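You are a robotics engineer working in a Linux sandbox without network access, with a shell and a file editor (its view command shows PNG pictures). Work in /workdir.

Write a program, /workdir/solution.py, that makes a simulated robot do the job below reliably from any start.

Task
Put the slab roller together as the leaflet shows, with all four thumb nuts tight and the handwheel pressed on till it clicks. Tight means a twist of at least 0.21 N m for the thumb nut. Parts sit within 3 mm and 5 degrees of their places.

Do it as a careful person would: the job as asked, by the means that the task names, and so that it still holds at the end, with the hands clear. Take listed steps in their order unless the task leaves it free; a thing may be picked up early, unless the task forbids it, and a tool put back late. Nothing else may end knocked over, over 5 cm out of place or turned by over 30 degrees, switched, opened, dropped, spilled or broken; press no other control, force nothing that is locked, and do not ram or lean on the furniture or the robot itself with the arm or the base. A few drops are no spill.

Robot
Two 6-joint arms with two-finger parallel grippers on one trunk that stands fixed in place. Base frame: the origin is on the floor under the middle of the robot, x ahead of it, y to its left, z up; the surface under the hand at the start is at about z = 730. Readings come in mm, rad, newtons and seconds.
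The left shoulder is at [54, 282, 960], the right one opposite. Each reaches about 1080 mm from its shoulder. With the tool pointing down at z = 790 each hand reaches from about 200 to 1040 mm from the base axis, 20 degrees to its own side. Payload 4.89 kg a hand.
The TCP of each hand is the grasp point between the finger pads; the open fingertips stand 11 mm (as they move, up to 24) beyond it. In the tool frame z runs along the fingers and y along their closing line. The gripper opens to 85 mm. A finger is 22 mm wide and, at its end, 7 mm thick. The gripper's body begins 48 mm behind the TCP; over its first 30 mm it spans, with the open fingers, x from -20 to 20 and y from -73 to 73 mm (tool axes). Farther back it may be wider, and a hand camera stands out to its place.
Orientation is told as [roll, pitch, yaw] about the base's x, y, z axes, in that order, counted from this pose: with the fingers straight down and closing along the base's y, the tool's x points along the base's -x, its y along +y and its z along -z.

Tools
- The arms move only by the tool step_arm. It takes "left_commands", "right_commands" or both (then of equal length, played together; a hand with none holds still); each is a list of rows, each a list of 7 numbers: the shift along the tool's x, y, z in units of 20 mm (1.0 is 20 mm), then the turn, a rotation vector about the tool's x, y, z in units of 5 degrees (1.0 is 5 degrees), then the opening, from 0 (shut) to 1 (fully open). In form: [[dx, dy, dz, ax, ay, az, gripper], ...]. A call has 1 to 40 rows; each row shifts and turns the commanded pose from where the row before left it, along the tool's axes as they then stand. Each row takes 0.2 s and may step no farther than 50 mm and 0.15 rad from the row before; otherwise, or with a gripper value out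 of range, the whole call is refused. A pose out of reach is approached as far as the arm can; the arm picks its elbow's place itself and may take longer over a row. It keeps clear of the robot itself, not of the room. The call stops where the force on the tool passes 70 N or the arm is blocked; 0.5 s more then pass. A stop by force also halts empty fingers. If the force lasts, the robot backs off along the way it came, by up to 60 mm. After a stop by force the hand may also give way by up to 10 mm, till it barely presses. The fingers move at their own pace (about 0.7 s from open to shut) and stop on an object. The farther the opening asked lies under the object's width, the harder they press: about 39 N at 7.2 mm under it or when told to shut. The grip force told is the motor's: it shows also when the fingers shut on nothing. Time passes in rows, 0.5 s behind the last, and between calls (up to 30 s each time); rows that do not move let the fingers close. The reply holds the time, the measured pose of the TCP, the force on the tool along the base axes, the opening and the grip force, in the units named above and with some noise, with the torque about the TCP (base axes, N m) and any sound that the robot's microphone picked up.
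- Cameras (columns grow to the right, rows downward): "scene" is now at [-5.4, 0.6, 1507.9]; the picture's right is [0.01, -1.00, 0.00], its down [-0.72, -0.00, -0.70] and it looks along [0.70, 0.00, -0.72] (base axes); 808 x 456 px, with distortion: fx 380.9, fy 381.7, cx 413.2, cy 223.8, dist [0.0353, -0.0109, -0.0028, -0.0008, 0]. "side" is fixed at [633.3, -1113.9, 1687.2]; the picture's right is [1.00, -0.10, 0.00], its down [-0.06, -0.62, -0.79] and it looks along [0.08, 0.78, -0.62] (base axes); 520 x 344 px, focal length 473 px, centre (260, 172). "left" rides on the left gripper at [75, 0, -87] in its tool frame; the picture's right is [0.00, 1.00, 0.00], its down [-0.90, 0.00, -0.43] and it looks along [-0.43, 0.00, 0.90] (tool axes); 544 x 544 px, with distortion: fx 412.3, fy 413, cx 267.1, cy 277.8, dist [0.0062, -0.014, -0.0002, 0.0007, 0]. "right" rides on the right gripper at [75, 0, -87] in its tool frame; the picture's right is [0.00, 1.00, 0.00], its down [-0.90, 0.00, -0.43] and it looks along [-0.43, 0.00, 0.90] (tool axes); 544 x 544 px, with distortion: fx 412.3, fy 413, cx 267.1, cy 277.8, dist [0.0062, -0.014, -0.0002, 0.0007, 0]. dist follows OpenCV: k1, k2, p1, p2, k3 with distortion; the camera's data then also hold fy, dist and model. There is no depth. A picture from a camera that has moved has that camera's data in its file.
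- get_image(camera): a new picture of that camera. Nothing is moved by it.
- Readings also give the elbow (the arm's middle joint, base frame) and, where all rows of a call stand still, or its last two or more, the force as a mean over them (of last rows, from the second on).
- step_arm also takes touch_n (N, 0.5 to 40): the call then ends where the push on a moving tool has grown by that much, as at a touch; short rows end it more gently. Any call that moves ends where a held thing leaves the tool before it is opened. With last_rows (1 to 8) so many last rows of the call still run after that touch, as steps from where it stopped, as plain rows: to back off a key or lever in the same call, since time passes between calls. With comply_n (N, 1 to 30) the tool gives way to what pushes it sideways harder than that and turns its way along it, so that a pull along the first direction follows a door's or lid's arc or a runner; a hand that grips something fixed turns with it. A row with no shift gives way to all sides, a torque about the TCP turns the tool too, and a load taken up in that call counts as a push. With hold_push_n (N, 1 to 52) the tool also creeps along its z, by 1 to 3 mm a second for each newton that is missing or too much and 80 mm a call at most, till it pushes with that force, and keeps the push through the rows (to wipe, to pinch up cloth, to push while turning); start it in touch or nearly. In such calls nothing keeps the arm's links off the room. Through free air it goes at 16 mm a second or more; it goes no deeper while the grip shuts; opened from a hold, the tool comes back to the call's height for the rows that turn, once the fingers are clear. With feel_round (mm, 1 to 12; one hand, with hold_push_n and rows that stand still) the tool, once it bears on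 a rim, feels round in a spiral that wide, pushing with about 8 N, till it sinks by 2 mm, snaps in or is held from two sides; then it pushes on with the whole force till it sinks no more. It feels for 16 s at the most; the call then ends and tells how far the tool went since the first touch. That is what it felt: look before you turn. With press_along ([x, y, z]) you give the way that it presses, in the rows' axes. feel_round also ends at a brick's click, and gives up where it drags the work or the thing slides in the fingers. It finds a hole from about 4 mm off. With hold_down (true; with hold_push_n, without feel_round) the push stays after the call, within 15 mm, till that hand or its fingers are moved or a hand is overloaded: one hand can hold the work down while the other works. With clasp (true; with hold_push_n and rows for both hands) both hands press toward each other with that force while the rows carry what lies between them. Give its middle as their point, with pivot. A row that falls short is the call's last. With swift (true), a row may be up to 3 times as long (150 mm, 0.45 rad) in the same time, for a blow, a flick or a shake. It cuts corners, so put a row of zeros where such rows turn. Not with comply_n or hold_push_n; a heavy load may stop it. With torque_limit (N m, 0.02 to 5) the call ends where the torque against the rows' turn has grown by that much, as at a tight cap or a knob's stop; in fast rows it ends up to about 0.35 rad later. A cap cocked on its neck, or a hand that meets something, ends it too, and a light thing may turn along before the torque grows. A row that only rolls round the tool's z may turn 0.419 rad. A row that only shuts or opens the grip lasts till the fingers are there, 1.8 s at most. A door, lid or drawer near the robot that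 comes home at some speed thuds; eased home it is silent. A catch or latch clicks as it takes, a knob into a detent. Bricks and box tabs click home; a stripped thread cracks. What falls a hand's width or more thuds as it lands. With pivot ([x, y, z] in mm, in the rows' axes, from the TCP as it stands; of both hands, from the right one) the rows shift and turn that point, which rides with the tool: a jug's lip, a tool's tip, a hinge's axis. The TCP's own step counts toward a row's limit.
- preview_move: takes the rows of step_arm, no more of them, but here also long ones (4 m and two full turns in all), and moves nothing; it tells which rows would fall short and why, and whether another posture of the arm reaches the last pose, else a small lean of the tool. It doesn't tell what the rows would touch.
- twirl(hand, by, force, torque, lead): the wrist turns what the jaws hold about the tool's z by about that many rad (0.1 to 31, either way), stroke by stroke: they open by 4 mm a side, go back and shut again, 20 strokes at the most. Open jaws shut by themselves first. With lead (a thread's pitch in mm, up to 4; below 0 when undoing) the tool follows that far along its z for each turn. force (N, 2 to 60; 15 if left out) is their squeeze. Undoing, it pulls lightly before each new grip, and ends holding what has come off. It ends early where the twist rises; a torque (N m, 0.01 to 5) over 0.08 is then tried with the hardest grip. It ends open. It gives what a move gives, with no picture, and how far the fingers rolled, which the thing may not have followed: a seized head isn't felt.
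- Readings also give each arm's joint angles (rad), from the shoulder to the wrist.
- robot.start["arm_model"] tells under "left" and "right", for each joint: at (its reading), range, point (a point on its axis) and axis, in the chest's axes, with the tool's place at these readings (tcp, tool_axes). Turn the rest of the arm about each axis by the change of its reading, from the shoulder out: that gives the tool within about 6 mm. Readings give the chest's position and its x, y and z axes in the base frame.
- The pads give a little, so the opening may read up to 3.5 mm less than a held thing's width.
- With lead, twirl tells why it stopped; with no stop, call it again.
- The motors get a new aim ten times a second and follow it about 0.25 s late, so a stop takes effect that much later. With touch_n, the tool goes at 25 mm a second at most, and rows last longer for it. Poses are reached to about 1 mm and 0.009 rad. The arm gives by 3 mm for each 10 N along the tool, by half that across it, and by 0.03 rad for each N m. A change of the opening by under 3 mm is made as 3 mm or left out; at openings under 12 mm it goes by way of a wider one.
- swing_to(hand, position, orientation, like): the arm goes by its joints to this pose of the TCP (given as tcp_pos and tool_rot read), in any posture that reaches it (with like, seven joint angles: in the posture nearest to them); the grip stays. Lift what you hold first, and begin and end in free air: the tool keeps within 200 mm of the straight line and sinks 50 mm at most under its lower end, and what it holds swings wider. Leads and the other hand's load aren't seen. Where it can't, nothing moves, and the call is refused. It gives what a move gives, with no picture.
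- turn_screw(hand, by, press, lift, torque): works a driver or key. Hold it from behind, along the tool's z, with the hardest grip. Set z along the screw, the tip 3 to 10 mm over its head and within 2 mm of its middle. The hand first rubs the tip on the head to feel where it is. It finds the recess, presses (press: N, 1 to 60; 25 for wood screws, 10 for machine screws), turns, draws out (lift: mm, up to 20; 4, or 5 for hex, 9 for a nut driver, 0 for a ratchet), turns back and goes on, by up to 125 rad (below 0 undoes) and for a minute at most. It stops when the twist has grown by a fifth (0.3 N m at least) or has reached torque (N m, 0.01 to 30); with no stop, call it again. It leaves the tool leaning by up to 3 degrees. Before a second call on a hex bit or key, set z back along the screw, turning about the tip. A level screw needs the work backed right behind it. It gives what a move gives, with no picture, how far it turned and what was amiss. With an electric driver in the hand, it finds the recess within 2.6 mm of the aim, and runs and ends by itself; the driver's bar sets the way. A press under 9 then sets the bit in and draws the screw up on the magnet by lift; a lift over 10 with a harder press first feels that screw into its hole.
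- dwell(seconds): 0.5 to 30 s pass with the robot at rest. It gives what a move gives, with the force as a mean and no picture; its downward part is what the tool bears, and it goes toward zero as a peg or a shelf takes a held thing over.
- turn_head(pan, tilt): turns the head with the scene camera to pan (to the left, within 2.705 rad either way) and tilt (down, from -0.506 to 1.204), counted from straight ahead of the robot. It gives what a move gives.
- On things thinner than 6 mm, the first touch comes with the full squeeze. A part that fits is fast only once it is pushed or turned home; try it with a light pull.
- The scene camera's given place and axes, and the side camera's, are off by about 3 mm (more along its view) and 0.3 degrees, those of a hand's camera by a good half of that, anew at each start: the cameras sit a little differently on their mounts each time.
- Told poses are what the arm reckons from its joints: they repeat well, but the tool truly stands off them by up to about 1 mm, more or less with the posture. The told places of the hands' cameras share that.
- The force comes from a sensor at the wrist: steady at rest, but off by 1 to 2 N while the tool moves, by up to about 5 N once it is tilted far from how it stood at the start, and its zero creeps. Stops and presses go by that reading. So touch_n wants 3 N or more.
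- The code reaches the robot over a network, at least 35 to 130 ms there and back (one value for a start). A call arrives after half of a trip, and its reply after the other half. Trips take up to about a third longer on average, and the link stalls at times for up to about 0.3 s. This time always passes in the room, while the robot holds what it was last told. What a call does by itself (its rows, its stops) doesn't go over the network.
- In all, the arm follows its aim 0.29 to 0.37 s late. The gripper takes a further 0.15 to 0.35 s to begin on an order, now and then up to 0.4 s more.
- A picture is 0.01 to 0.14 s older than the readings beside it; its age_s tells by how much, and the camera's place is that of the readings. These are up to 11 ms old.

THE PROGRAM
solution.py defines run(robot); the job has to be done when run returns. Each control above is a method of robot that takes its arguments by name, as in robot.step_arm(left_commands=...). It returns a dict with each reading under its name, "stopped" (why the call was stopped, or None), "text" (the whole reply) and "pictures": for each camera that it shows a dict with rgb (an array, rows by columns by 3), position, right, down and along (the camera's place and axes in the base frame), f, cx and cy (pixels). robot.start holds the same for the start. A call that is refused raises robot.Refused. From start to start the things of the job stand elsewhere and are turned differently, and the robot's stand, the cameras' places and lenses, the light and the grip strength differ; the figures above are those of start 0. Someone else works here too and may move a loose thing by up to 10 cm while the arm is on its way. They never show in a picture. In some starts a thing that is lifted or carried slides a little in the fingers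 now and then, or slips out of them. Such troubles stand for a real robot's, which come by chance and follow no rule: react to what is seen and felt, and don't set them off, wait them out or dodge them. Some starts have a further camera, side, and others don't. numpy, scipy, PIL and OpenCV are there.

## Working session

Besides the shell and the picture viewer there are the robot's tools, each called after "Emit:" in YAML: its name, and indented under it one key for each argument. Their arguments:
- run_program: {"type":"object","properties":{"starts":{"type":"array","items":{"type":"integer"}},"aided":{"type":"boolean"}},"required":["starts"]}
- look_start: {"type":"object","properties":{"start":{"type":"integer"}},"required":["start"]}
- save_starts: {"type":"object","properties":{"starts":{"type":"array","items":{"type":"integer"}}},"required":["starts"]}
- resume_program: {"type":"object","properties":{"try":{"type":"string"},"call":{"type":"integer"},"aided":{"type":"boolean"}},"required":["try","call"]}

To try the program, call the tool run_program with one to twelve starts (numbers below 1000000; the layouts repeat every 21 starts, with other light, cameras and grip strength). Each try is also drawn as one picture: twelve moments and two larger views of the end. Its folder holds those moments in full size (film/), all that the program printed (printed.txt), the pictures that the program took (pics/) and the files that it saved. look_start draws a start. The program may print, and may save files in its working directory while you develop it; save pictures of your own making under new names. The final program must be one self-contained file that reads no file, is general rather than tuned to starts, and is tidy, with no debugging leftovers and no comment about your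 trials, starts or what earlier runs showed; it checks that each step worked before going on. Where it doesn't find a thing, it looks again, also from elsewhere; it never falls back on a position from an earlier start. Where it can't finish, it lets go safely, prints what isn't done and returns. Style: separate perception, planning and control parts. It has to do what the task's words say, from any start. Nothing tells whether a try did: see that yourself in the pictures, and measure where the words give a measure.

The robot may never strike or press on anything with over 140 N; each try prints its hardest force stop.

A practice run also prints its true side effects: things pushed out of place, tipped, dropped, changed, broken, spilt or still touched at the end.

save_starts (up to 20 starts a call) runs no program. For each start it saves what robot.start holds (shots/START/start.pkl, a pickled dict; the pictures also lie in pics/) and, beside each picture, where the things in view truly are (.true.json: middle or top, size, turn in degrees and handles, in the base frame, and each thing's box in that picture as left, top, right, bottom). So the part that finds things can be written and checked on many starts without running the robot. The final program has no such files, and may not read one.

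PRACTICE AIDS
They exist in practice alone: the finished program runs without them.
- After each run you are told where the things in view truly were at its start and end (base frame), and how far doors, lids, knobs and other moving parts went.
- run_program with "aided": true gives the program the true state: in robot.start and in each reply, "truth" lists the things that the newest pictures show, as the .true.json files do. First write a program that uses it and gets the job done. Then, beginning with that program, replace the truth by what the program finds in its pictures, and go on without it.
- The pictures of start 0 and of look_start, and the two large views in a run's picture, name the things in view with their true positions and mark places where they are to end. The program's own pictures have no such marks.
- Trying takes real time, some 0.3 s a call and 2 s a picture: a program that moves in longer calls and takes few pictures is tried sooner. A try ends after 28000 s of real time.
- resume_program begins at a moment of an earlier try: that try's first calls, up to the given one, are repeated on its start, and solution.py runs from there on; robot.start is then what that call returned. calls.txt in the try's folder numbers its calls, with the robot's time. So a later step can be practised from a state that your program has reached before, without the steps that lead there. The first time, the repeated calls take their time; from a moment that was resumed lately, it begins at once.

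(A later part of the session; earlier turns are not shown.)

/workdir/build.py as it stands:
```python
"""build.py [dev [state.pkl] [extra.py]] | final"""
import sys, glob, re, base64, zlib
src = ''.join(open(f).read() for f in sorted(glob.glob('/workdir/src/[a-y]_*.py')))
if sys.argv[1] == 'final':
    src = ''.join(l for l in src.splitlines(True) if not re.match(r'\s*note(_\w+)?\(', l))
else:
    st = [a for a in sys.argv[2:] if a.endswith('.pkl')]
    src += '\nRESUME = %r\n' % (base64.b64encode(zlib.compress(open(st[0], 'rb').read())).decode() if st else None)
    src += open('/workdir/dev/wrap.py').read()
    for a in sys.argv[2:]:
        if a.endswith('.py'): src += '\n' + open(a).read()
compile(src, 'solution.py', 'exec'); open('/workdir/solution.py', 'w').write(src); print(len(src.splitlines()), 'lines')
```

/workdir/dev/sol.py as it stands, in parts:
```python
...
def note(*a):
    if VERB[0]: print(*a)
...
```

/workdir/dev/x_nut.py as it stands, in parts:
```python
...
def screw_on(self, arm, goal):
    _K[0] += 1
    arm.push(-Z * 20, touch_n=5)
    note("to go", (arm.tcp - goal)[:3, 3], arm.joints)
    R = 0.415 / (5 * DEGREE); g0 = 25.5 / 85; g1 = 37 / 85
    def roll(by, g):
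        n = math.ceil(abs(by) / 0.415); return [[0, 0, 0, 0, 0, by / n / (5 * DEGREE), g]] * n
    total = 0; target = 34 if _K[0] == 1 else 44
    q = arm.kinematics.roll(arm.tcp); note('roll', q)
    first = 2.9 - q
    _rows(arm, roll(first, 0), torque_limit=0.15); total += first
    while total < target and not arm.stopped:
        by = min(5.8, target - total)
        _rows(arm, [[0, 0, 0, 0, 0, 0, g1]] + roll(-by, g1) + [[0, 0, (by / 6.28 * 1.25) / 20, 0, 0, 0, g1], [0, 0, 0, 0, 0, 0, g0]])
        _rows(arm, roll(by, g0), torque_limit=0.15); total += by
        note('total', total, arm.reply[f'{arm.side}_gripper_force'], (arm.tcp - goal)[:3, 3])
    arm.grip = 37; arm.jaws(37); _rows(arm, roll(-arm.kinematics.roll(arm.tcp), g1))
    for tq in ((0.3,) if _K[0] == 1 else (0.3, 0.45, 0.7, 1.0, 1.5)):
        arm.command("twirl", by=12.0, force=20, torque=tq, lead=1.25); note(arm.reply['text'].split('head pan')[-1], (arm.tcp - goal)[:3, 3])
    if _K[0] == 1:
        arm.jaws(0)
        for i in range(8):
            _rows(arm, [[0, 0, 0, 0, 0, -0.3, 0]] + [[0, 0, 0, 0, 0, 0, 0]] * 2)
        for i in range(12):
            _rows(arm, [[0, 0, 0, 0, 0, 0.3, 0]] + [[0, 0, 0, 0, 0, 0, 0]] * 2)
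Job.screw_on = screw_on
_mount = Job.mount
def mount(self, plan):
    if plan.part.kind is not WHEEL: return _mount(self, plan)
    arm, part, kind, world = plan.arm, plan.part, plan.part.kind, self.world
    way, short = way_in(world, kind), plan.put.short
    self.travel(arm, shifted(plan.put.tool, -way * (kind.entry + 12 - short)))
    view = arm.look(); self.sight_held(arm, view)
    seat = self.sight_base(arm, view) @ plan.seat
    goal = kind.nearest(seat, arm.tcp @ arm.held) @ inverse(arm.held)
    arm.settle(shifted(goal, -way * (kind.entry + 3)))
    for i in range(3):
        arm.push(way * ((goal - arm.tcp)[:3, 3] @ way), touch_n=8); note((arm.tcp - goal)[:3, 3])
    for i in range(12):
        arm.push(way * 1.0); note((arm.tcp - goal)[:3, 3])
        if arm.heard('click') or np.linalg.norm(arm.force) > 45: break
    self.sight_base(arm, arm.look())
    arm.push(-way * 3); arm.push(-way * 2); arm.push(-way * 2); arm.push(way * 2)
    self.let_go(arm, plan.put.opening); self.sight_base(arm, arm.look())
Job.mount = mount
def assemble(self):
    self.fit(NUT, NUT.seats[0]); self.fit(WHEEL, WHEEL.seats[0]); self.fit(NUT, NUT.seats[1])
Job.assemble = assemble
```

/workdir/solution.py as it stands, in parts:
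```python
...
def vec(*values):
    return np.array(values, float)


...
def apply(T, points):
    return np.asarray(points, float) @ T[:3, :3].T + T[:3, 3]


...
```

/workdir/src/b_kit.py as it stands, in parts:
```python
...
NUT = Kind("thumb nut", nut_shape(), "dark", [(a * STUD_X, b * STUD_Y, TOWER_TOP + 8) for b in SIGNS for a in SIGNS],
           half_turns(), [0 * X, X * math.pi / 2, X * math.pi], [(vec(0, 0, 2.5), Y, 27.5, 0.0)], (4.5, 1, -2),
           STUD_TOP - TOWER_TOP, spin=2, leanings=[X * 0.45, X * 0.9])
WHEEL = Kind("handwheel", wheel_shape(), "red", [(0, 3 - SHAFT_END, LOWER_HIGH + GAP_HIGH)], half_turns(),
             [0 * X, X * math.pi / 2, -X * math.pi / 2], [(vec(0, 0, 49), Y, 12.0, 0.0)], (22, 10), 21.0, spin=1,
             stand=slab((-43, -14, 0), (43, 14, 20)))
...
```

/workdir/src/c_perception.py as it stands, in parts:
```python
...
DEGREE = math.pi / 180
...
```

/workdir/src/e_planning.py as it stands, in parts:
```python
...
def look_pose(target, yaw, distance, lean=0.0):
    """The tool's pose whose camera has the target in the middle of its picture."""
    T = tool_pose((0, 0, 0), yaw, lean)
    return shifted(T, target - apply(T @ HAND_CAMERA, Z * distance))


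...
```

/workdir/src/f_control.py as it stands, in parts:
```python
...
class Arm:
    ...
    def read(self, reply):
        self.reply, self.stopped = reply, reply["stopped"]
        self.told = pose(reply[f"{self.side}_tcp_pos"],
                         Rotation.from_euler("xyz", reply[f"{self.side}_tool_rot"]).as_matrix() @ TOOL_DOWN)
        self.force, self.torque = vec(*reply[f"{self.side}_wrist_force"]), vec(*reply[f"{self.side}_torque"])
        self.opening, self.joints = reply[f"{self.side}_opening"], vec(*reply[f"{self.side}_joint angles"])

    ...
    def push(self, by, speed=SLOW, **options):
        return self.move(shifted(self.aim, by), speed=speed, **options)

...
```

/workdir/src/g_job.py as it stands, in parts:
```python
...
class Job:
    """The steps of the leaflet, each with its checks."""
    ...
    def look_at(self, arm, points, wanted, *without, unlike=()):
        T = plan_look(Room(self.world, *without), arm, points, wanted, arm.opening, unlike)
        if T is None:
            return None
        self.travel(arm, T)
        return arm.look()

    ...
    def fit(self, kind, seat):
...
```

```bash
cd /workdir; cat > dev/lg.sh <<'EOF'
#!/bin/bash
# lg.sh RUN FROM TO : compact log lines between two call numbers
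awk -v a=$2 -v b=$3 '/^#/{n=substr($1,2)+0} n>=a && n<=b' /workdir/runs/$1/log.txt | sed 's/stopped in row/ROW/; s/the force on the tool changed by as much as was asked.*/touch/; s/; the commanded pose is now the measured one//; s/e\[0. 0. 0.\] r\[0. 0. 0.\] //; s/  */ /g; s/\[ /[/g' | cut -c1-${4:-230}
EOF
chmod +x dev/lg.sh; dev/lg.sh 009_start1 168 400 | grep -v "^ q6\|^ t:" | sed 's/ e\[[^]]*\] r\[[^]]*\]//'
```

```text
#168 312.0 r [621.5 -28.9 928.2] F[-0.1 -0.9 0.4] M[0.14 0. -0.01] o27.6/0 
#169 313.2 r [621.3 -28.6 924.9] F[-0.3 -0.1 0.4] M[-0.06 -0.01 -0.01] o27.6/0 {'touch_n': 5} ROW 3 (right hand): touch
 to go [0.09 0.55 15.98] [0.41 0.53 0. 1.46 1.99 1.57 0.41]
 roll 0.40734914406254363
#170 315.3 r [621.5 -28.5 924.6] F[-0.8 -0.3 -0.3] M[0.06 -0.12 0. ] o27.6/0 {'torque_limit': 0.15} 
#171 320.6 r [621.2 -29.2 923.6] F[-0.1 -0.9 0.6] M[0.12 -0.02 -0.01] o26.4/0 
#172 324.2 r [621.9 -29. 924.6] F[-0.7 -0.4 2.3] M[0.04 -0.1 -0.02] o25.7/0 {'torque_limit': 0.15} 
 total 8.292650855937456 0.5 [0.69 0.15 15.68]
#173 329.9 r [621.4 -29.2 922.4] F[-0.6 -0.3 0.3] M[0.01 -0.1 0. ] o27.6/0 
#174 334.2 r [621.5 -29.1 921.1] F[-0.1 0.1 0. ] M[0.02 -0.03 -0.02] o27.6/0 {'torque_limit': 0.15} 
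 total 14.092650855937457 16.5 [0.29 0.05 12.18]
#175 340.4 r [621.7 -29.2 922.3] F[-0.6 0. 2.1] M[-0.04 -0.07 -0.02] o26.0/0 
#176 344.0 r [621.6 -29. 922.2] F[1.3 -0.2 3.3] M[-0.03 -0.2 0.02] o26.0/0 {'torque_limit': 0.15} 
 total 19.892650855937458 1.7 [0.39 0.15 13.28]
#177 349.5 r [621.1 -29.1 920. ] F[0.3 0. 0.8] M[-0.03 0.02 -0.02] o27.9/0 
#178 354.3 r [621.1 -29.3 919. ] F[0.6 -0.6 -2.4] M[0.11 0.06 -0.03] o27.9/0 {'torque_limit': 0.15} 
 total 25.69265085593746 16.5 [-0.11 -0.15 10.08]
#179 360.4 r [621.1 -29.2 918.8] F[0.8 -0.2 0.5] M[0. 0.09 -0.01] o26.0/0 
#180 364.9 r [621.7 -28.7 918.4] F[-0.1 -0.6 -0.1] M[0.09 -0.02 0. ] o32.5/0 {'torque_limit': 0.15} 
 total 31.49265085593746 0.1 [0.49 0.45 9.48]
#181 368.8 r [621.1 -28.8 919.7] F[-0.3 -0.6 3.4] M[-0.03 0. -0.02] o25.7/0 
#182 370.9 r [621.2 -29. 919.7] F[0.5 -0.1 2.6] M[0.03 0.03 0.02] o25.7/0 {'torque_limit': 0.15} 
 total 34.0 0.3 [-0.01 0.15 10.78]
#183 372.0 r [621.2 -29.1 918.2] F[-0.4 -0.2 -0.2] M[0.03 -0.06 -0.01] o36.3/37 
#184 374.1 r [621.1 -29.1 918.1] F[0. -0.3 0. ] M[0.04 -0.01 0. ] o36.3/37 
#185 376.9 r [620.7 -28.6 920.4] F[0.2 -0.4 0.7] M[0.07 0.02 -0.01] o0.0/37 {'by': 12.0, 'force': 20, 'torque': 0.3, 'lead': 1.25} the jaws are shut, and hold nothing
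 , tilt: [0.086, 0.864]
fingers rolled: 0.0
strokes: 0
stopped: the jaws are shut, and hold nothing [-0.51 0.55 11.48]
#186 377.9 r [620.7 -28.5 920.4] F[-0.2 -0.4 0.6] M[0.07 -0.03 0. ] o0.0/0 
#187 379.2 r [620.7 -28.5 920.4] F[0.2 -0.5 0.8] M[0.07 0.03 -0.02] o0.0/0 
#188 380.5 r [620.7 -28.5 920.4] F[0.5 -0.8 0.8] M[0.12 0.08 -0.01] o0.0/0 
#189 381.8 r [620.6 -28.5 920.4] F[0.6 0.1 0.6] M[-0.02 0.09 0. ] o0.0/0 
#190 383.2 r [620.6 -28.5 920.4] F[0. 0. 0.7] M[0.02 -0.01 -0.01] o0.0/0 
#191 384.5 r [620.6 -28.5 920.4] F[0.3 0.4 0.3] M[-0.03 0.04 -0.01] o0.0/0 
#192 385.8 r [620.6 -28.5 920.4] F[0.1 -0.3 -0.3] M[0.06 0.02 -0.01] o0.0/0 
#193 387.1 r [620.6 -28.5 920.4] F[-0.1 0.4 -0.7] M[-0.04 -0.01 0. ] o0.0/0 
#194 388.5 r [620.6 -28.5 920.4] F[0.3 -0.2 0.2] M[0.04 0.04 -0.01] o0.0/0 
#195 389.8 r [620.6 -28.5 920.4] F[-0.3 -0.8 0.7] M[0.12 -0.04 0. ] o0.0/0 
#196 391.1 r [620.6 -28.5 920.4] F[-0.7 -0.5 -0.2] M[0.08 -0.1 -0.01] o0.0/0 
#197 392.4 r [620.5 -28.4 920.4] F[-0.3 0.1 -0.7] M[-0.01 -0.04 -0.01] o0.0/0 
#198 393.7 r [620.5 -28.4 920.4] F[-0.9 -0.4 0.1] M[0.07 -0.12 -0.01] o0.0/0 
#199 395.2 r [620.5 -28.4 920.4] F[-0.7 -0.9 0.8] M[0.13 -0.1 0. ] o0.0/0 
#200 396.5 r [620.5 -28.4 920.4] F[-0.4 -0.8 1. ] M[0.12 -0.06 -0.01] o0.0/0 
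#201 397.9 r [620.5 -28.4 920.4] F[-1.1 -0.5 0.5] M[0.09 -0.15 0. ] o0.0/0 
#202 399.2 r [620.5 -28.4 920.4] F[-0.7 -0.3 0.3] M[0.07 -0.1 0. ] o0.0/0 
#203 400.5 r [620.5 -28.4 920.4] F[-0.6 -0.3 0.4] M[0.06 -0.08 0. ] o0.0/0 
#204 401.8 r [620.5 -28.4 920.4] F[-0.4 -0.3 0.2] M[0.06 -0.06 -0.01] o0.0/0 
#205 403.1 r [620.5 -28.4 920.4] F[-0.6 -0.9 0.2] M[0.14 -0.07 0. ] o0.0/0 
#206 404.5 r [620.5 -28.4 920.4] F[-1.4 -0.7 -0.1] M[0.1 -0.2 0.01] o0.0/0 
#207 406.0 r [620.5 -28.4 920.4] F[-0.7 -0.2 0.2] M[0.04 -0.1 0. ] o36.0/36 
#208 407.8 r [620.7 -28.2 988.3] F[-0.4 -0.2 0. ] M[0.04 -0.06 -0.02] o36.0/36 
#209 look right bias [-0.2 -0.2 -0.62]
 seated 0.9 [-0.16 0.54 1.43 0.6 0.4 0. ]
PLAN handwheel seat right c0.7 g0.0 w12.0 take 0.0 l0 o14 put 0.0 l0 s0 from [744. -303. 797.] real 558 cpu 2
#210 410.5 r [768.5 -302.8 909.8] F[-0.1 -0.4 0.3] M[0.08 -0.01 -0.01] o26.0/26 
#211 look right bias [-0.36 -1.21 -0.96]
 close look handwheel 1.27 [-0.06 -0.13 0.29 0.01 0. -0. ]
#212 411.8 r [768.1 -304.4 877. ] F[0.1 0.1 0.8] M[-0.01 0.01 -0.01] o26.0/26 
#213 412.7 r [768. -304.4 876.6] F[0. -0.4 0.7] M[0.07 0. 0.01] o26.0/26 
#214 414.8 r [768.1 -303.1 842.4] F[0.2 -0.6 0.9] M[0.08 0.03 0.01] o26.0/26 {'touch_n': 6} 
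#215 416.4 r [768.2 -303. 842.4] F[0.3 -0.3 0.7] M[0.07 0.05 0. ] o12.1/0 
#216 417.9 r [767.9 -303.3 867.1] F[0.4 -0.2 -1.2] M[0.05 0.04 -0.02] o12.1/0 
#217 420.3 r [682. -110.1 884.3] F[0.2 -0.1 -0.9] M[0.02 0.01 0. ] o12.1/0 
#218 look right bias [0.28 -0.53 -0.9 ]
 in hand 0.68 [0.04 -0.82 -0.26 0.45 -0.02 -0.47]
 base 0.9 [-0.39 -0.08 -0.1 -0. -0. -0.02]
#219 421.3 r [682.3 -101.4 883.7] F[-0.9 -0.1 -1.1] M[0.03 -0.17 -0.01] o12.1/0 
#220 422.2 r [681.1 -101.6 883.4] F[-0.4 0.1 -1.2] M[0. -0.08 0. ] o12.1/0 
#221 423.1 r [681.2 -101.6 884.2] F[-0.3 -0.4 -0.8] M[0.08 -0.07 0. ] o12.1/0 
#222 425.1 r [682.1 -82.6 883.9] F[0.6 -3.2 -1.1] M[0.05 0.03 0.07] o12.1/0 {'touch_n': 8} ROW 5 (right hand): touch
 [0.51 -4.85 0.12]
#223 426.3 r [682.1 -82.4 883.8] F[-0.5 -2.6 -0.3] M[0. -0.08 0.07] o12.1/0 {'touch_n': 8} ROW 1 (right hand): touch
 [0.51 -4.65 0.02]
#224 427.6 r [682.2 -82.3 883.9] F[-0.4 -3.2 0.5] M[-0.07 -0.05 0.1 ] o12.1/0 {'touch_n': 8} ROW 1 (right hand): touch
 [0.61 -4.55 0.12]
#225 428.5 r [682.1 -82.3 884.1] F[-0.4 -5.6 -1.4] M[-0.12 -0.07 0.15] o12.1/0 
 [0.51 -4.55 0.32]
#226 429.4 r [682.1 -82.1 884. ] F[0.2 -7.6 -0.1] M[-0.21 0.05 0.17] o12.1/0 
 [0.51 -4.35 0.22]
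#227 430.4 r [682.3 -81.9 884.3] F[0.4 -10. -1.6] M[-0.28 0.01 0.19] o12.1/0 
 [0.71 -4.15 0.52]
#228 431.3 r [682.4 -81.8 884.2] F[0.1 -10.4 0.2] M[-0.33 0.02 0.19] o12.1/0 
 [0.81 -4.05 0.42]
#229 432.2 r [682.4 -81.5 884.3] F[-0.1 -12.4 -0.8] M[-0.42 -0.03 0.2 ] o12.1/0 
 [0.81 -3.75 0.52]
#230 433.1 r [682.5 -80.7 884.5] F[0.1 -14.1 0.5] M[-0.46 0. 0.25] o12.1/0 
 [0.91 -2.95 0.72]
#231 434.0 r [682.3 -78.9 884.4] F[0.9 -5. 1.4] M[-0.83 0.07 0.21] o12.1/0 
 [0.71 -1.15 0.62]
#232 434.9 r [682.6 -78.4 884.8] F[0.2 -13. 0.9] M[-0.51 0.05 0.27] o12.1/0 
 [1.01 -0.65 1.02]
#233 435.9 r [682.6 -78.2 884.8] F[0.1 -15.5 1.5] M[-0.61 0.01 0.32] o12.1/0 
 [1.01 -0.45 1.02]
#234 436.8 r [682.7 -78. 884.6] F[0.6 -18.4 1.9] M[-0.59 0.08 0.32] o12.1/0 
 [1.11 -0.25 0.82]
#235 437.7 r [682.7 -78. 884.6] F[0. -18.6 2.1] M[-0.63 0.03 0.33] o12.1/0 
 [1.11 -0.25 0.82]
#236 438.6 r [682.8 -77.8 884.6] F[0.2 -21.6 2.1] M[-0.58 0.06 0.35] o12.1/0 
 [1.21 -0.05 0.82]
#237 look right bias [-0.11 -0.03 -0.4 ]
 base 0.79 [-0.19 -0.37 0.68 -0. 0. 0.11]
#238 439.7 r [682.3 -77.4 885.1] F[-0.1 -13.9 1.4] M[-0.61 0.02 0.27] o12.1/0 
#239 440.6 r [681.9 -77.6 885.2] F[1.6 -10.6 0.4] M[-0.55 -0.06 0.24] o12.1/0 
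#240 441.5 r [682. -78. 885.2] F[-0.2 -6.6 0.5] M[-0.35 -0.05 0.15] o12.1/0 
#241 442.5 r [682.1 -77.7 885.1] F[-0.2 -10.6 0.8] M[-0.44 -0.02 0.23] o12.1/0 
#242 444.2 r [682.1 -77.7 885.1] F[-0.8 0.1 0. ] M[0. -0.11 0. ] o20.5/20 
#243 445.9 r [681. -73.8 952.9] F[-0.7 0.2 -0.4] M[-0.02 -0.1 -0.01] o20.5/20 
#244 look right bias [-0.07 -0.13 -0.17]
 base 0.83 [-0.15 0.02 0.92 -0. -0. 0.1 ]
PLAN thumb nut seat right c1.0 g0.0 w27.5 take 0.1 l0 o14 put 0.0 l0 s0 from [859. -22. 738.] real 655 cpu 4
#245 448.6 r [859. -19.8 828.3] F[-0.5 0.2 0.6] M[-0.01 -0.07 0.01] o41.2/42 
#246 look right bias [0.13 -0.47 -1.25]
 close look thumb nut 1.52 [0.06 -0.07 0.24 0. 0. -0. ]
#247 449.7 r [859.6 -21.3 796.4] F[-0.1 0. -0.1] M[0.03 -0.01 0.01] o41.2/42 
#248 450.6 r [859.5 -21.2 795.7] F[0.6 -0.1 -0.4] M[0.01 0.09 0.01] o41.2/42 
#249 452.9 r [859.6 -21.3 760.4] F[-0.3 0.1 0.5] M[-0.01 -0.03 0.01] o41.2/42 {'touch_n': 6} 
#250 454.3 r [859.6 -21.3 760.6] F[-0.3 0.3 0.5] M[-0.03 -0.04 0.01] o27.3/0 
#251 455.8 r [859.7 -22.4 785.2] F[0.2 -0.3 -0.4] M[0.06 0.03 -0.02] o27.3/0 
#252 458.5 r [693.3 -28.9 936.7] F[-0.4 0.4 1.2] M[-0.04 -0.05 0. ] o27.3/0 
#253 look right bias [-0.25 -0.25 -0.48]
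 in hand 0.98 [-0.23 0.02 0.88 0.07 0.35 -0. ]
 base 0.92 [-0.08 0.35 0.48 -0. -0. 0.06]
#254 459.7 r [693.9 -28.5 929.1] F[0.6 -0.2 0.5] M[0.03 0.1 0.01] o27.3/0 
#255 460.6 r [693.7 -28.5 929.1] F[0.2 0. 0.5] M[0.01 0.03 0. ] o27.3/0 
#256 462.2 r [693.2 -28.8 918.1] F[-0.1 0. 0.1] M[0. 0.04 0.02] o27.3/0 {'touch_n': 5} ROW 4 (right hand): touch
 to go [-0.16 -0.12 8.03] [0.37 0.67 0. 1.25 1.93 1.57 0.38]
 roll 0.3773514263496871
#257 464.3 r [693.7 -28.3 917.3] F[1.4 0.6 -1.8] M[-0.27 -0.11 0.05] o27.3/0 {'torque_limit': 0.15} 
#258 469.6 r [693.5 -28.5 916.9] F[-0.4 -0.8 -0.2] M[0.09 -0.07 -0.01] o27.3/0 
#259 473.4 r [693.8 -28.7 916.6] F[-0.5 -0.3 0.1] M[0.05 -0.07 0. ] o35.3/0 {'torque_limit': 0.15} ROW 14 (right hand): the held thing left the tool
 total 8.322648573650312 1.4 [0.44 -0.02 6.53]
#260 474.7 r [693.7 -28.6 916.6] F[-0.1 -0.1 0.6] M[0.01 -0.01 -0.01] o36.9/37 
#261 476.8 r [693.8 -28.7 916.8] F[-0.3 0.1 -0.1] M[-0.01 -0.03 0.01] o36.9/37 
#262 519.4 r [693.4 -28.8 915. ] F[-0.4 -0.6 -0.3] M[0.1 -0.05 0.01] o41.2/37 {'by': 12.0, 'force': 20, 'torque': 0.3, 'lead': 1.25} 
 , tilt: [0.086, 0.864]
fingers rolled: 12.008
strokes: 5 [0.04 -0.12 4.93]
#263 572.2 r [693.5 -29. 914.3] F[0.2 -0.2 0.2] M[0.02 0.05 0. ] o41.2/37 {'by': 12.0, 'force': 20, 'torque': 0.45, 'lead': 1.25} 
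 , tilt: [0.086, 0.864]
fingers rolled: 12.008
strokes: 5 [0.14 -0.32 4.23]
#264 610.4 r [693.8 -28.5 914. ] F[-0.1 0.4 0.1] M[-0.05 -0.03 0.01] o41.2/37 {'by': 12.0, 'force': 20, 'torque': 0.7, 'lead': 1.25} the twist at the wrist rose to the torque asked for
 , tilt: [0.086, 0.864]
fingers rolled: 6.248
strokes: 4
stopped: the twist at the wrist rose to the torque asked for [0.44 0.18 3.93]
#265 668.5 r [693.6 -28.4 914.1] F[-0.1 -0.4 -0.2] M[0.05 -0.02 0. ] o39.1/37 {'by': 12.0, 'force': 20, 'torque': 1.0, 'lead': 1.25} 
 , tilt: [0.086, 0.864]
fingers rolled: 12.008
strokes: 5 [0.24 0.28 4.03]
#266 731.9 r [693.6 -28.7 914.7] F[-0.1 -0.5 0.6] M[0.08 -0.02 -0.01] o39.1/37 {'by': 12.0, 'force': 20, 'torque': 1.5, 'lead': 1.25} it turns too hard, or the strokes slip, at about 1.11 N m
 , tilt: [0.086, 0.864]
fingers rolled: 8.151
strokes: 7
stopped: it turns too hard, or the strokes slip, at about 1.11 N m [0.24 -0.02 4.63]
#267 733.4 r [693.6 -28.7 914.7] F[0. -0.6 0.5] M[0.08 -0.02 0.01] o35.3/36 
#268 735.2 r [693.8 -29. 983. ] F[-0.3 -0.7 0.4] M[0.11 -0.05 -0.02] o35.3/36 
#269 look right bias [-0.19 -0.01 -0.21]
 seated 0.99 [-0.45 0.01 0.66 0.18 0.39 -0. ]
calls 269 real 1206 cpu 5
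```

```bash
cd /workdir; python - <<'EOF'
s=open('dev/x_nut.py').read()
s=s[s.index('_mount = Job.mount'):]
s=s.replace("for i in range(3):","for i in range(1):").replace("""    for i in range(12):
        arm.push(way * 1.0); note((arm.tcp - goal)[:3, 3])""","""    for i in range(16):
        arm.push(way * 2.0); note((arm.tcp - goal)[:3, 3], arm.reply['text'].split('head pan')[-1].replace('\\n', '|'))""").replace("> 45","> 52")
s=s.replace("    arm.push(-way * 3); arm.push(-way * 2); arm.push(-way * 2); arm.push(way * 2)\n","""    for i in range(14):
        arm.push(-way * 3); note((arm.tcp - goal)[:3, 3])
        if arm.force @ way > 6 or (goal - arm.tcp)[:3, 3] @ way > 8: break
""")
s=s.replace("self.fit(NUT, NUT.seats[0]); self.fit(WHEEL, WHEEL.seats[0]); self.fit(NUT, NUT.seats[1])","""self.fit(WHEEL, WHEEL.seats[0])
    arm = self.arms[1]; arm.grip = 85; tg = apply(self.world.base, vec(0, -125, 100))
    for yaw, lean in ((0, 0), (0, 35)):
        self.look_at(arm, tg[None], look_pose(tg, yaw * DEGREE, 220, lean * DEGREE))""")
open('dev/x_wheel.py','w').write(s)
EOF
python build.py dev runs/008_start1/state0155.pkl dev/x_wheel.py
```

```text
1837 lines
```

Emit:
resume_program:
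  try: "008_start1"
  call: 155

```text
start 1: the program ran to its end; ended at 339 s after 44 calls; force stops 0; side effects: none; picture: runs/010_start1/film.png
truly, at the start (base frame, mm): lower bearing block middle [518.0, 208.0, 758.0], turned 82.0 degrees; lower bearing block middle [683.0, 223.0, 758.0], turned -90.0 degrees; gap block middle [490.0, 37.0, 767.0], turned 176.0 degrees; gap block middle [661.0, 273.0, 767.0], turned 72.0 degrees; bearing cap middle [464.0, 294.0, 767.0], turned -170.0 degrees; bearing cap middle [683.0, 329.0, 767.0], turned -90.0 degrees; plain roller middle [509.0, -197.0, 764.0], turned 180.0 degrees; driven roller middle [584.0, -218.0, 764.0], turned 180.0 degrees; feed roller middle [514.0, 437.0, 755.0], turned 180.0 degrees; feed roller middle [576.0, 437.0, 755.0], turned 180.0 degrees; feed roller middle [638.0, 437.0, 755.0], turned 180.0 degrees; feed roller middle [700.0, 437.0, 755.0], turned 180.0 degrees; guard bar middle [650.0, -205.0, 748.0], turned -90.0 degrees; thumb nut middle [860.0, -22.0, 738.0], turned 121.0 degrees; thumb nut middle [773.0, -250.0, 750.0], turned 50.0 degrees; thumb nut middle [824.0, -115.0, 741.0], turned 134.0 degrees
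truly, at the end (base frame, mm): lower bearing block middle [657.0, -16.0, 772.0], turned 89.0 degrees; lower bearing block middle [658.0, 169.0, 772.0], turned -90.0 degrees; gap block middle [657.0, -16.0, 813.0], turned -90.0 degrees; gap block middle [658.0, 169.0, 813.0], turned 90.0 degrees; bearing cap middle [658.0, -16.0, 864.0], turned -90.0 degrees; bearing cap middle [658.0, 169.0, 864.0], turned -90.0 degrees; plain roller middle [657.0, 76.0, 787.0], turned 0.0 degrees; driven roller middle [658.0, 58.0, 838.0], turned 180.0 degrees; feed roller middle [514.0, 438.0, 755.0], turned 180.0 degrees; feed roller middle [576.0, 438.0, 755.0], turned 180.0 degrees; feed roller middle [638.0, 438.0, 755.0], turned 180.0 degrees; feed roller middle [700.0, 438.0, 755.0], turned 180.0 degrees; guard bar middle [650.0, -204.0, 748.0], turned -90.0 degrees; thumb nut middle [860.0, -22.0, 738.0], turned 121.0 degrees; thumb nut middle [773.0, -249.0, 750.0], turned 50.0 degrees; thumb nut middle [824.0, -115.0, 741.0], turned 134.0 degrees
```

```bash
cd /workdir; dev/lg.sh 010_start1 166 400 | sed 's/ e\[[^]]*\] r\[[^]]*\]//; s/, tilt: [^]]*\]//' | paste - - | cut -c1-220; ls runs/010_start1/pics | tail -8
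```

```text
#166 look right bias [0.17 -0.28 -0.77]	 in hand 0.55 [-1.69 -0.47 0.25 0.25 -0.08 0.25]
 base 0.88 [-0.42 0.08 -0.05 -0. -0. -0.03]	#167 309.6 r [679.4 -101.7 883.6] F[0.3 -0.1 -0.6] M[0.03 0.01 0. ] o12.1/0 
#168 310.9 r [679.7 -97.7 883.3] F[0.7 0.8 -0.7] M[-0.09 0.07 -0.01] o12.1/0 {'touch_n': 8} ROW 3 (right hand): touch	 [0.46 -20.16 -0.4 ]
#169 311.8 r [680. -97.5 883.5] F[-0.2 -2.7 -0.5] M[-0.17 0.02 0.07] o12.1/0 	 [0.76 -19.96 -0.2 ] 
#170 312.7 r [680.2 -97.2 883.5] F[-0.7 -7.2 -0.3] M[-0.32 0.03 0.17] o12.1/0 	 [0.96 -19.66 -0.2 ] 
#171 313.6 r [680.3 -96.8 883.6] F[-0.9 -10.9 -0.2] M[-0.52 -0.06 0.24] o12.1/0 	 [1.06 -19.26 -0.1 ] 
#172 314.6 r [680.2 -95.8 884. ] F[0.5 -15.2 0.3] M[-0.61 0.09 0.3 ] o12.1/0 	 [0.96 -18.26 0.3 ] 
#173 315.5 r [680.5 -94.8 884.4] F[0. -17.4 0.9] M[-0.69 -0.04 0.34] o12.4/0 	 [1.26 -17.26 0.7 ] 
#174 316.4 r [680.8 -93.2 884.8] F[-0.1 -19. 1.3] M[-0.68 -0.09 0.36] o12.7/0 	 [1.56 -15.66 1.1 ] 
#175 317.3 r [680.9 -92.7 885.1] F[-1. -21.7 3. ] M[-0.75 -0.04 0.42] o12.7/0 	 [1.66 -15.16 1.4 ] 
#176 318.2 r [681.3 -91.3 885.5] F[-2.1 -24.7 3.1] M[-1.03 -0.1 0.51] o12.7/0 	 [2.06 -13.76 1.8 ] 
#177 319.2 r [681.3 -90.2 885.9] F[-0.1 -27.1 4.7] M[-1.19 -0.08 0.57] o13.3/0 	 [2.06 -12.66 2.2 ] 
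#178 320.1 r [681.6 -89.4 885.9] F[-0.5 -30.8 5.9] M[-1.18 0.02 0.63] o13.6/0 	 [2.36 -11.86 2.2 ] 
#179 321.0 r [681.2 -88.1 886. ] F[1.1 -31.3 5.7] M[-1.32 0.05 0.65] o13.6/0 	 [1.96 -10.56 2.3 ] 
#180 321.9 r [681.5 -86.6 886.2] F[-1.1 -32.8 6.4] M[-1.33 -0.04 0.69] o13.9/0 	 [2.26 -9.06 2.5 ] 
#181 322.8 r [681.2 -84.2 886.3] F[-0.4 -32.2 5.8] M[-1.24 0.07 0.68] o13.9/0 	 [1.96 -6.66 2.6 ] 
#182 323.8 r [681. -77.2 885.9] F[0.5 -20.8 4.7] M[-0.73 0.1 0.43] o13.6/0 	 [1.76 0.34 2.2 ] 
#183 324.7 r [680.9 -77. 885.9] F[1.3 -24.5 5.8] M[-0.95 0.03 0.5 ] o13.6/0 	 [1.66 0.54 2.2 ] 
#184 325.6 r [681.3 -76.7 885.9] F[-0.6 -27.6 5.7] M[-1. 0.14 0.58] o13.6/0 	 [2.06 0.84 2.2 ] 
#185 look right bias [-0.3 -0.02 -0.44]	 base 0.21 [0.64 -0.09 -0.18 0. -0. -0.02]
#186 326.8 r [680.6 -76.9 886.2] F[0.9 -22.3 5.5] M[-0.74 0.05 0.44] o13.6/0 	 [1.39 0.6 2.43]
#187 327.7 r [680.6 -77.5 885.8] F[0.8 -17.4 4.4] M[-0.65 0.03 0.35] o13.3/0 	 [1.39 -0. 2.03]
#188 328.6 r [680.2 -78.8 885.7] F[1.1 -11.2 1.6] M[-0.4 -0.14 0.2 ] o13.3/0 	 [0.99 -1.3 1.93]
#189 329.6 r [679.6 -80. 885.2] F[1.5 -6.4 0.4] M[-0.23 -0.11 0.09] o12.7/0 	 [0.39 -2.5 1.43]
#190 330.5 r [679.4 -82. 884.4] F[-0.3 -3.3 -1.4] M[-0.1 -0.03 0.06] o12.4/0 	 [0.19 -4.5 0.63]
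#191 331.4 r [679.6 -83.4 884.3] F[-0.2 0.1 -1.3] M[-0.06 -0.04 0.01] o12.1/0 	 [0.39 -5.9 0.53]
#192 332.3 r [678.9 -86.4 883.9] F[0.2 -0.3 -0.9] M[0.05 0.01 0.01] o12.1/0 	 [-0.31 -8.9 0.13]
#193 333.7 r [678.9 -86.4 883.9] F[0.2 -0.4 -0.3] M[0.06 0.04 -0.01] o20.1/20 	#194 335.4 r [679. -86.7 952.4] F[0.1 -0.3 0. ] M[0.04 0.01 -0.01] o20.1/20 
#195 look right bias [-0.34 -0.15 -0.27]	 base 0.42 [0.78 -0.73 -0.02 0. 0. 0.09]
#196 337.4 r [637.8 -61.8 967.2] F[-0.5 0.6 0.5] M[-0.08 -0.1 -0.01] o85.2/85 	#197 look right bias [-0.17 -0.02 -0.05]
#198 339.3 r [577.3 -62.1 935.8] F[1.4 0. -0.3] M[0.04 0.15 -0.01] o85.2/85 	#199 look right bias [-0.05 0.31 -0.24]
calls 199 real 138 cpu 2	
219_right.json
219_right.png
229_right.json
229_right.png
231_right.json
231_right.png
233_right.json
233_right.png
```

```bash
cd /workdir; cat dev/mont.py; python dev/mont.py 2>/dev/null; python - <<'EOF'
import cv2,glob,numpy as np
fs=sorted(glob.glob('/workdir/runs/010_start1/pics/*right.png'))[-6:]+sorted(glob.glob('/workdir/runs/009_start1/pics/*right.png'))[-6:-3]
print(fs)
ims=[cv2.imread(f) for f in fs]
W=np.vstack([np.hstack(ims[i:i+3]) for i in (0,3,6)])
cv2.imwrite('/tmp/m.png',W)
EOF
```

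```text
import sys
from PIL import Image, ImageDraw
def mont(files, out, cols=2, scale=1.0, rot=0, crop=None):
    ims=[]
    for f in files:
        im=Image.open(f).convert('RGB')
        if crop: im=im.crop(crop)
        if rot: im=im.rotate(rot,expand=True)
        im=im.resize((int(im.width*scale),int(im.height*scale)),Image.LANCZOS)
        ImageDraw.Draw(im).text((3,3),'/'.join(f.split('/')[-3:]),fill=(0,255,0))
        ims.append(im)
    w=max(i.width for i in ims); h=max(i.height for i in ims)
    W=Image.new('RGB',(w*cols,h*((len(ims)+cols-1)//cols)))
    for k,im in enumerate(ims): W.paste(im,((k%cols)*w,(k//cols)*h))
    W.save(out)
if __name__=='__main__':
    import argparse
    a=argparse.ArgumentParser(); a.add_argument('f',nargs='+'); a.add_argument('-o',default='/tmp/m.png'); a.add_argument('-c',type=int,default=2); a.add_argument('-s',type=float,default=1); a.add_argument('-r',type=int,default=0); a.add_argument('--crop',type=int,nargs=4)
    a=a.parse_args(); mont(a.f,a.o,a.c,a.s,a.r,a.crop)
['/workdir/runs/010_start1/pics/190_right.png', '/workdir/runs/010_start1/pics/199_right.png', '/workdir/runs/010_start1/pics/219_right.png', '/workdir/runs/010_start1/pics/229_right.png', '/workdir/runs/010_start1/pics/231_right.png', '/workdir/runs/010_start1/pics/233_right.png', '/workdir/runs/009_start1/pics/255_right.png', '/workdir/runs/009_start1/pics/275_right.png', '/workdir/runs/009_start1/pics/283_right.png']
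```

View /tmp/m.png

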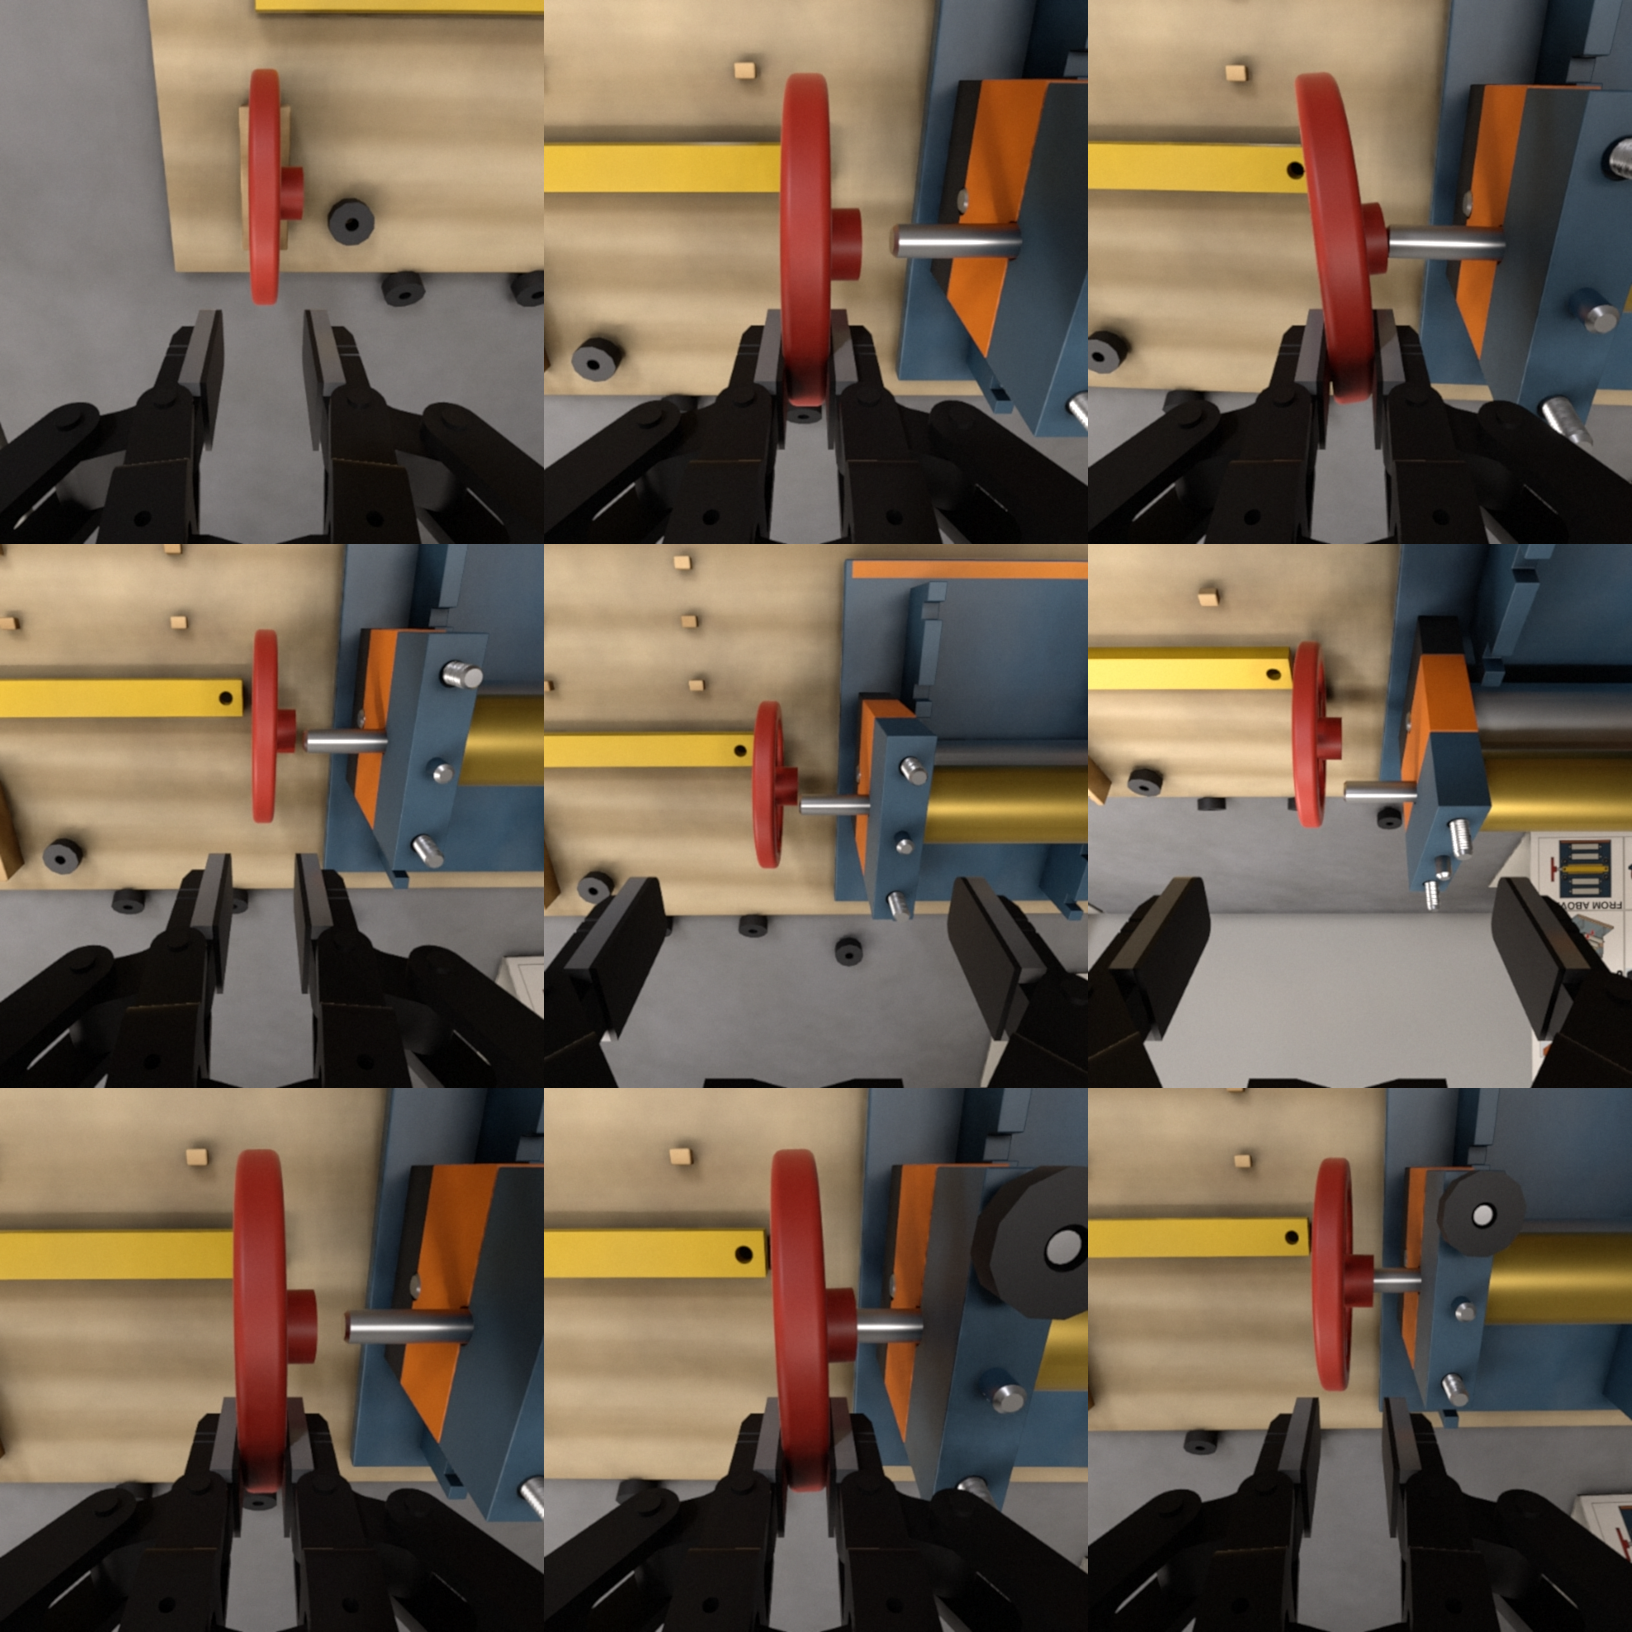

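```bash
cd /workdir; grep -n "heard" runs/00[89]_start1/log.txt runs/010_start1/log.txt | cut -c1-260; grep -n -i "click\|heard" runs/009_start1/calls.txt runs/009_start1/printed.txt | head; ls runs/00[345]*/pics | head -60; grep -h -o "heard[^']*" runs/00*/log.txt | sort | uniq -c
```

```text
runs/003_start1/pics:
000_left.json
000_left.png
000_right.json
000_right.png
000_scene.json
000_scene.png
000_side.json
000_side.png
002_left.json
002_left.png
004_left.json
004_left.png
007_left.json
007_left.png
009_left.json
009_left.png
013_right.json
013_right.png
015_right.json
015_right.png
018_right.json
018_right.png
020_right.json
020_right.png
023_right.json
023_right.png

runs/004_start1/pics:
000_left.json
000_left.png
000_right.json
000_right.png
000_scene.json
000_scene.png
000_side.json
000_side.png
056_right.json
056_right.png
058_right.json
058_right.png
061_right.json
061_right.png
063_right.json
063_right.png
065_right.json
065_right.png
068_right.json
068_right.png
070_right.json
070_right.png
072_right.json
072_right.png
075_right.json
075_right.png
077_right.json
077_right.png
079_right.json
079_right.png
082_right.json
      2 heard: thud
      1 heard: thud, thud
```

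```bash
cd /workdir; grep -n "heard\|splitlines\|split(" dev/exp_lib.py runs/006_start1/solution.py | cut -c1-260; grep -n "heard" runs/006_start1/log.txt | cut -c1-260; grep -n -B3 -A3 "head pan" runs/008_start1/log.txt | head -40 | cut -c1-200; grep -n "left the tool" runs/008_start1/log.txt | cut -c1-400
```

```text
dev/exp_lib.py:13:        r=s.r; extra=[l for l in r['text'].split('\n') if not l.startswith(('left','right','t:','chest','head pan'))]
runs/006_start1/solution.py:209:        r=s.r; extra=[l for l in r['text'].split('\n') if not l.startswith(('left','right','t:','chest','head pan'))]
42:move 66.6 right [656.9  63.3 836.2] [0.0, -0.002, 1.574] err [-1.3   0.7   0.19] F [-0.7 -0.4 -3.5] M [ 0.05 -0.11  0.01] o 45.0 43.6 ['heard: thud']
120:move 209.9 left [464.  293.4 997.8] [0.003, -0.002, -1.398] err [ 0.  -0.3 -2.2] F [-0.4 -0.4 -0.3] M [ 0.07 -0.05  0.  ] o 0.0 35.4 ['heard: thud, thud', 'stopped in row 5 (left hand): the held thing left the tool; the commanded pose is now the measured o
121:move 212.8 left [657.6 154.  947.1] [0.004, 0.002, -0.004] err [-0.6  -0.6  -0.23] F [ 0.4 -0.3  0.1] M [0.05 0.06 0.02] o 0.0 35.6 ['heard: thud']
274-right_elbow: [255.0, -326.9, 1326.0]
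275-chest position: [0.1, -0.0, 959.9]
276-chest axes: [[1.0, 0.0, 0.0], [0.0, 1.0, 0.0], [0.0, 0.0, 1.0]]
277:head pan, tilt: [0.086, 0.864]
278-fingers rolled: 17.977
279-strokes: 7 [-0.92  0.36  4.94]
280-#171 442.5 r [621.5 -29.4 911.7] e[0. 0. 0.] r[0. 0. 0.] F[-0.7 -0.2 -0.2] M[ 0.03 -0.1   0.  ] o41.2/0 {'by': 31.0, 'force': 20, 'torque': 0.3, 'lead': 1.25} 
--
299-right_elbow: [256.9, -327.1, 1325.1]
300-chest position: [0.1, -0.0, 959.9]
301-chest axes: [[1.0, 0.0, 0.0], [0.0, 1.0, 0.0], [0.0, 0.0, 1.0]]
302:head pan, tilt: [0.086, 0.864]
303-fingers rolled: 15.708
304-strokes: 6 [-1.12 -0.54  2.64]
305-#172 478.4 r [621.9 -28.8 911.1] e[0. 0. 0.] r[0. 0. 0.] F[-0.1 -0.2  0.2] M[ 0.03 -0.01  0.  ] o40.9/0 {'by': 31.0, 'force': 20, 'torque': 0.3, 'lead': 1.25} the twist at the wrist rose to the to
--
324-right_elbow: [256.1, -328.1, 1326.0]
325-chest position: [0.1, -0.0, 959.9]
326-chest axes: [[1.0, 0.0, 0.0], [0.0, 1.0, 0.0], [0.0, 0.0, 1.0]]
327:head pan, tilt: [0.086, 0.864]
328-fingers rolled: 4.084
329-strokes: 4
330-stopped: the twist at the wrist rose to the torque asked for [-0.72  0.06  2.04]
--
374-right_elbow: [303.0, -318.1, 1292.9]
375-chest position: [0.1, -0.0, 959.9]
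376-chest axes: [[1.0, 0.0, 0.0], [0.0, 1.0, 0.0], [0.0, 0.0, 1.0]]
377:head pan, tilt: [0.086, 0.864]
378-fingers rolled: 17.977
379-strokes: 7 [-0.63  0.3   4.72]
380-#191 631.5 r [693.4 -28.8 911.5] e[0. 0. 0.] r[0. 0. 0.] F[ 0.2 -0.3 -0.3] M[0.04 0.02 0.  ] o41.5/0 {'by': 31.0, 'force': 20, 'torque': 0.3, 'lead': 1.25} 
--
399-right_elbow: [303.9, -316.7, 1291.8]
400-chest position: [0.1, -0.0, 959.9]
401-chest axes: [[1.0, 0.0, 0.0], [0.0, 1.0, 0.0], [0.0, 0.0, 1.0]]
402:head pan, tilt: [0.086, 0.864]
403-fingers rolled: 15.708
404-strokes: 6 [-0.43  0.3   2.72]
405-#192 669.1 r [693.3 -28.8 911. ] e[0. 0. 0.] r[0. 0. 0.] F[ 0.7 -1.   0.8] M[0.14 0.09 0.  ] o41.9/0 {'by': 31.0, 'force': 20, 'torque': 0.3, 'lead': 1.25} the twist at the wrist rose to the torqu
--
764:#329 1221.9 l [653.4 -80.8 946.2] e[  -4.2 -143.9   14.3] r[-0.6  0.1  0. ] F[-0.3 -1.1 -0.1] M[ 0.16 -0.06  0.03] o0.0/0  stopped in row 7 (left hand): the held thing left the tool; the commanded pose is now the measured one
765:    TROUBLE a move was stopped: stopped in row 7 (left hand): the held thing left the tool; the commanded pose is now the measured one
```

```bash
cd /workdir; cat dev/leaf.py; ls /tmp/*.png; ls runs/002_start1/pics runs/005_start14/pics | tr '\n' ' '
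```

```text
from colstat import *
ims=[]
for i in range(20):
    tr,b=truth(i); d=pickle.load(open(f'/workdir/shots/{i}/start.pkl','rb'))['pictures']['scene']
    y,x=np.meshgrid(np.arange(750,-750,-4),np.arange(560,-320,-4)); P=np.c_[x.ravel()+b[0],y.ravel()+b[1],np.full(x.size,730)]
    uv=proj(d,apply(inverse(campose(d)),P)).astype(np.float32).reshape(*x.shape,2); im=cv2.remap(d['rgb'],uv[...,0],uv[...,1],cv2.INTER_LINEAR)
    for v in (300,200,0,-200): cv2.line(im,(0,(560-v)//4),(375,(560-v)//4),(0,255,0),1)
    for v in (-400,0,400): cv2.line(im,((750-v)//4,0),((750-v)//4,220),(0,255,0),1)
    cv2.putText(im,f'{i} {b[0]:.0f} {b[1]:.0f}',(5,212),0,0.5,(255,255,0)); ims.append(im)
cv2.imwrite('/tmp/m2.png',np.vstack([np.hstack(ims[i:i+5]) for i in range(0,20,5)])[...,::-1])
/tmp/all.png
/tmp/m.png
/tmp/m2.png
runs/002_start1/pics: 000_left.json 000_left.png 000_right.json 000_right.png 000_scene.json 000_scene.png 000_side.json 000_side.png  runs/005_start14/pics: 000_left.json 000_left.png 000_right.json 000_right.png 000_scene.json 000_scene.png 000_side.json 000_side.png 005_right.json 005_right.png 007_right.json 007_right.png 010_right.json 010_right.png 012_right.json 012_right.png 014_right.json 014_right.png 017_right.json 017_right.png 019_right.json 019_right.png 023_right.json 023_right.png 025_right.json 025_right.png 034_left.json 034_left.png 035_right.json 035_right.png 038_left.json 038_left.png 039_right.json 039_right.png 043_left.json 043_left.png 044_right.json 044_right.png 047_left.json 047_left.png 048_right.json 048_right.png 052_left.json 052_left.png 055_left.json 055_left.png 059_left.json 059_left.png 062_left.json 062_left.png 
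```

```bash
cd /workdir; python - <<'EOF'
import cv2,glob,numpy as np
fs=sorted(glob.glob('/workdir/runs/003_start1/pics/0*[lt].png'))+sorted(glob.glob('/workdir/runs/005_start14/pics/0[0-2]*right.png'))
fs=[f for f in fs if '000' not in f]
ims=[cv2.resize(cv2.imread(f),(220,220)) for f in fs]
for f,i in zip(fs,ims): cv2.putText(i,f.split('/')[-3][:3]+'/'+f.split('/')[-1][:5],(3,14),0,0.5,(0,255,0))
while len(ims)%6: ims.append(ims[0]*0)
cv2.imwrite('/tmp/m.png',np.vstack([np.hstack(ims[i:i+6]) for i in range(0,len(ims),6)]))
EOF
```

```text
(no output)
```

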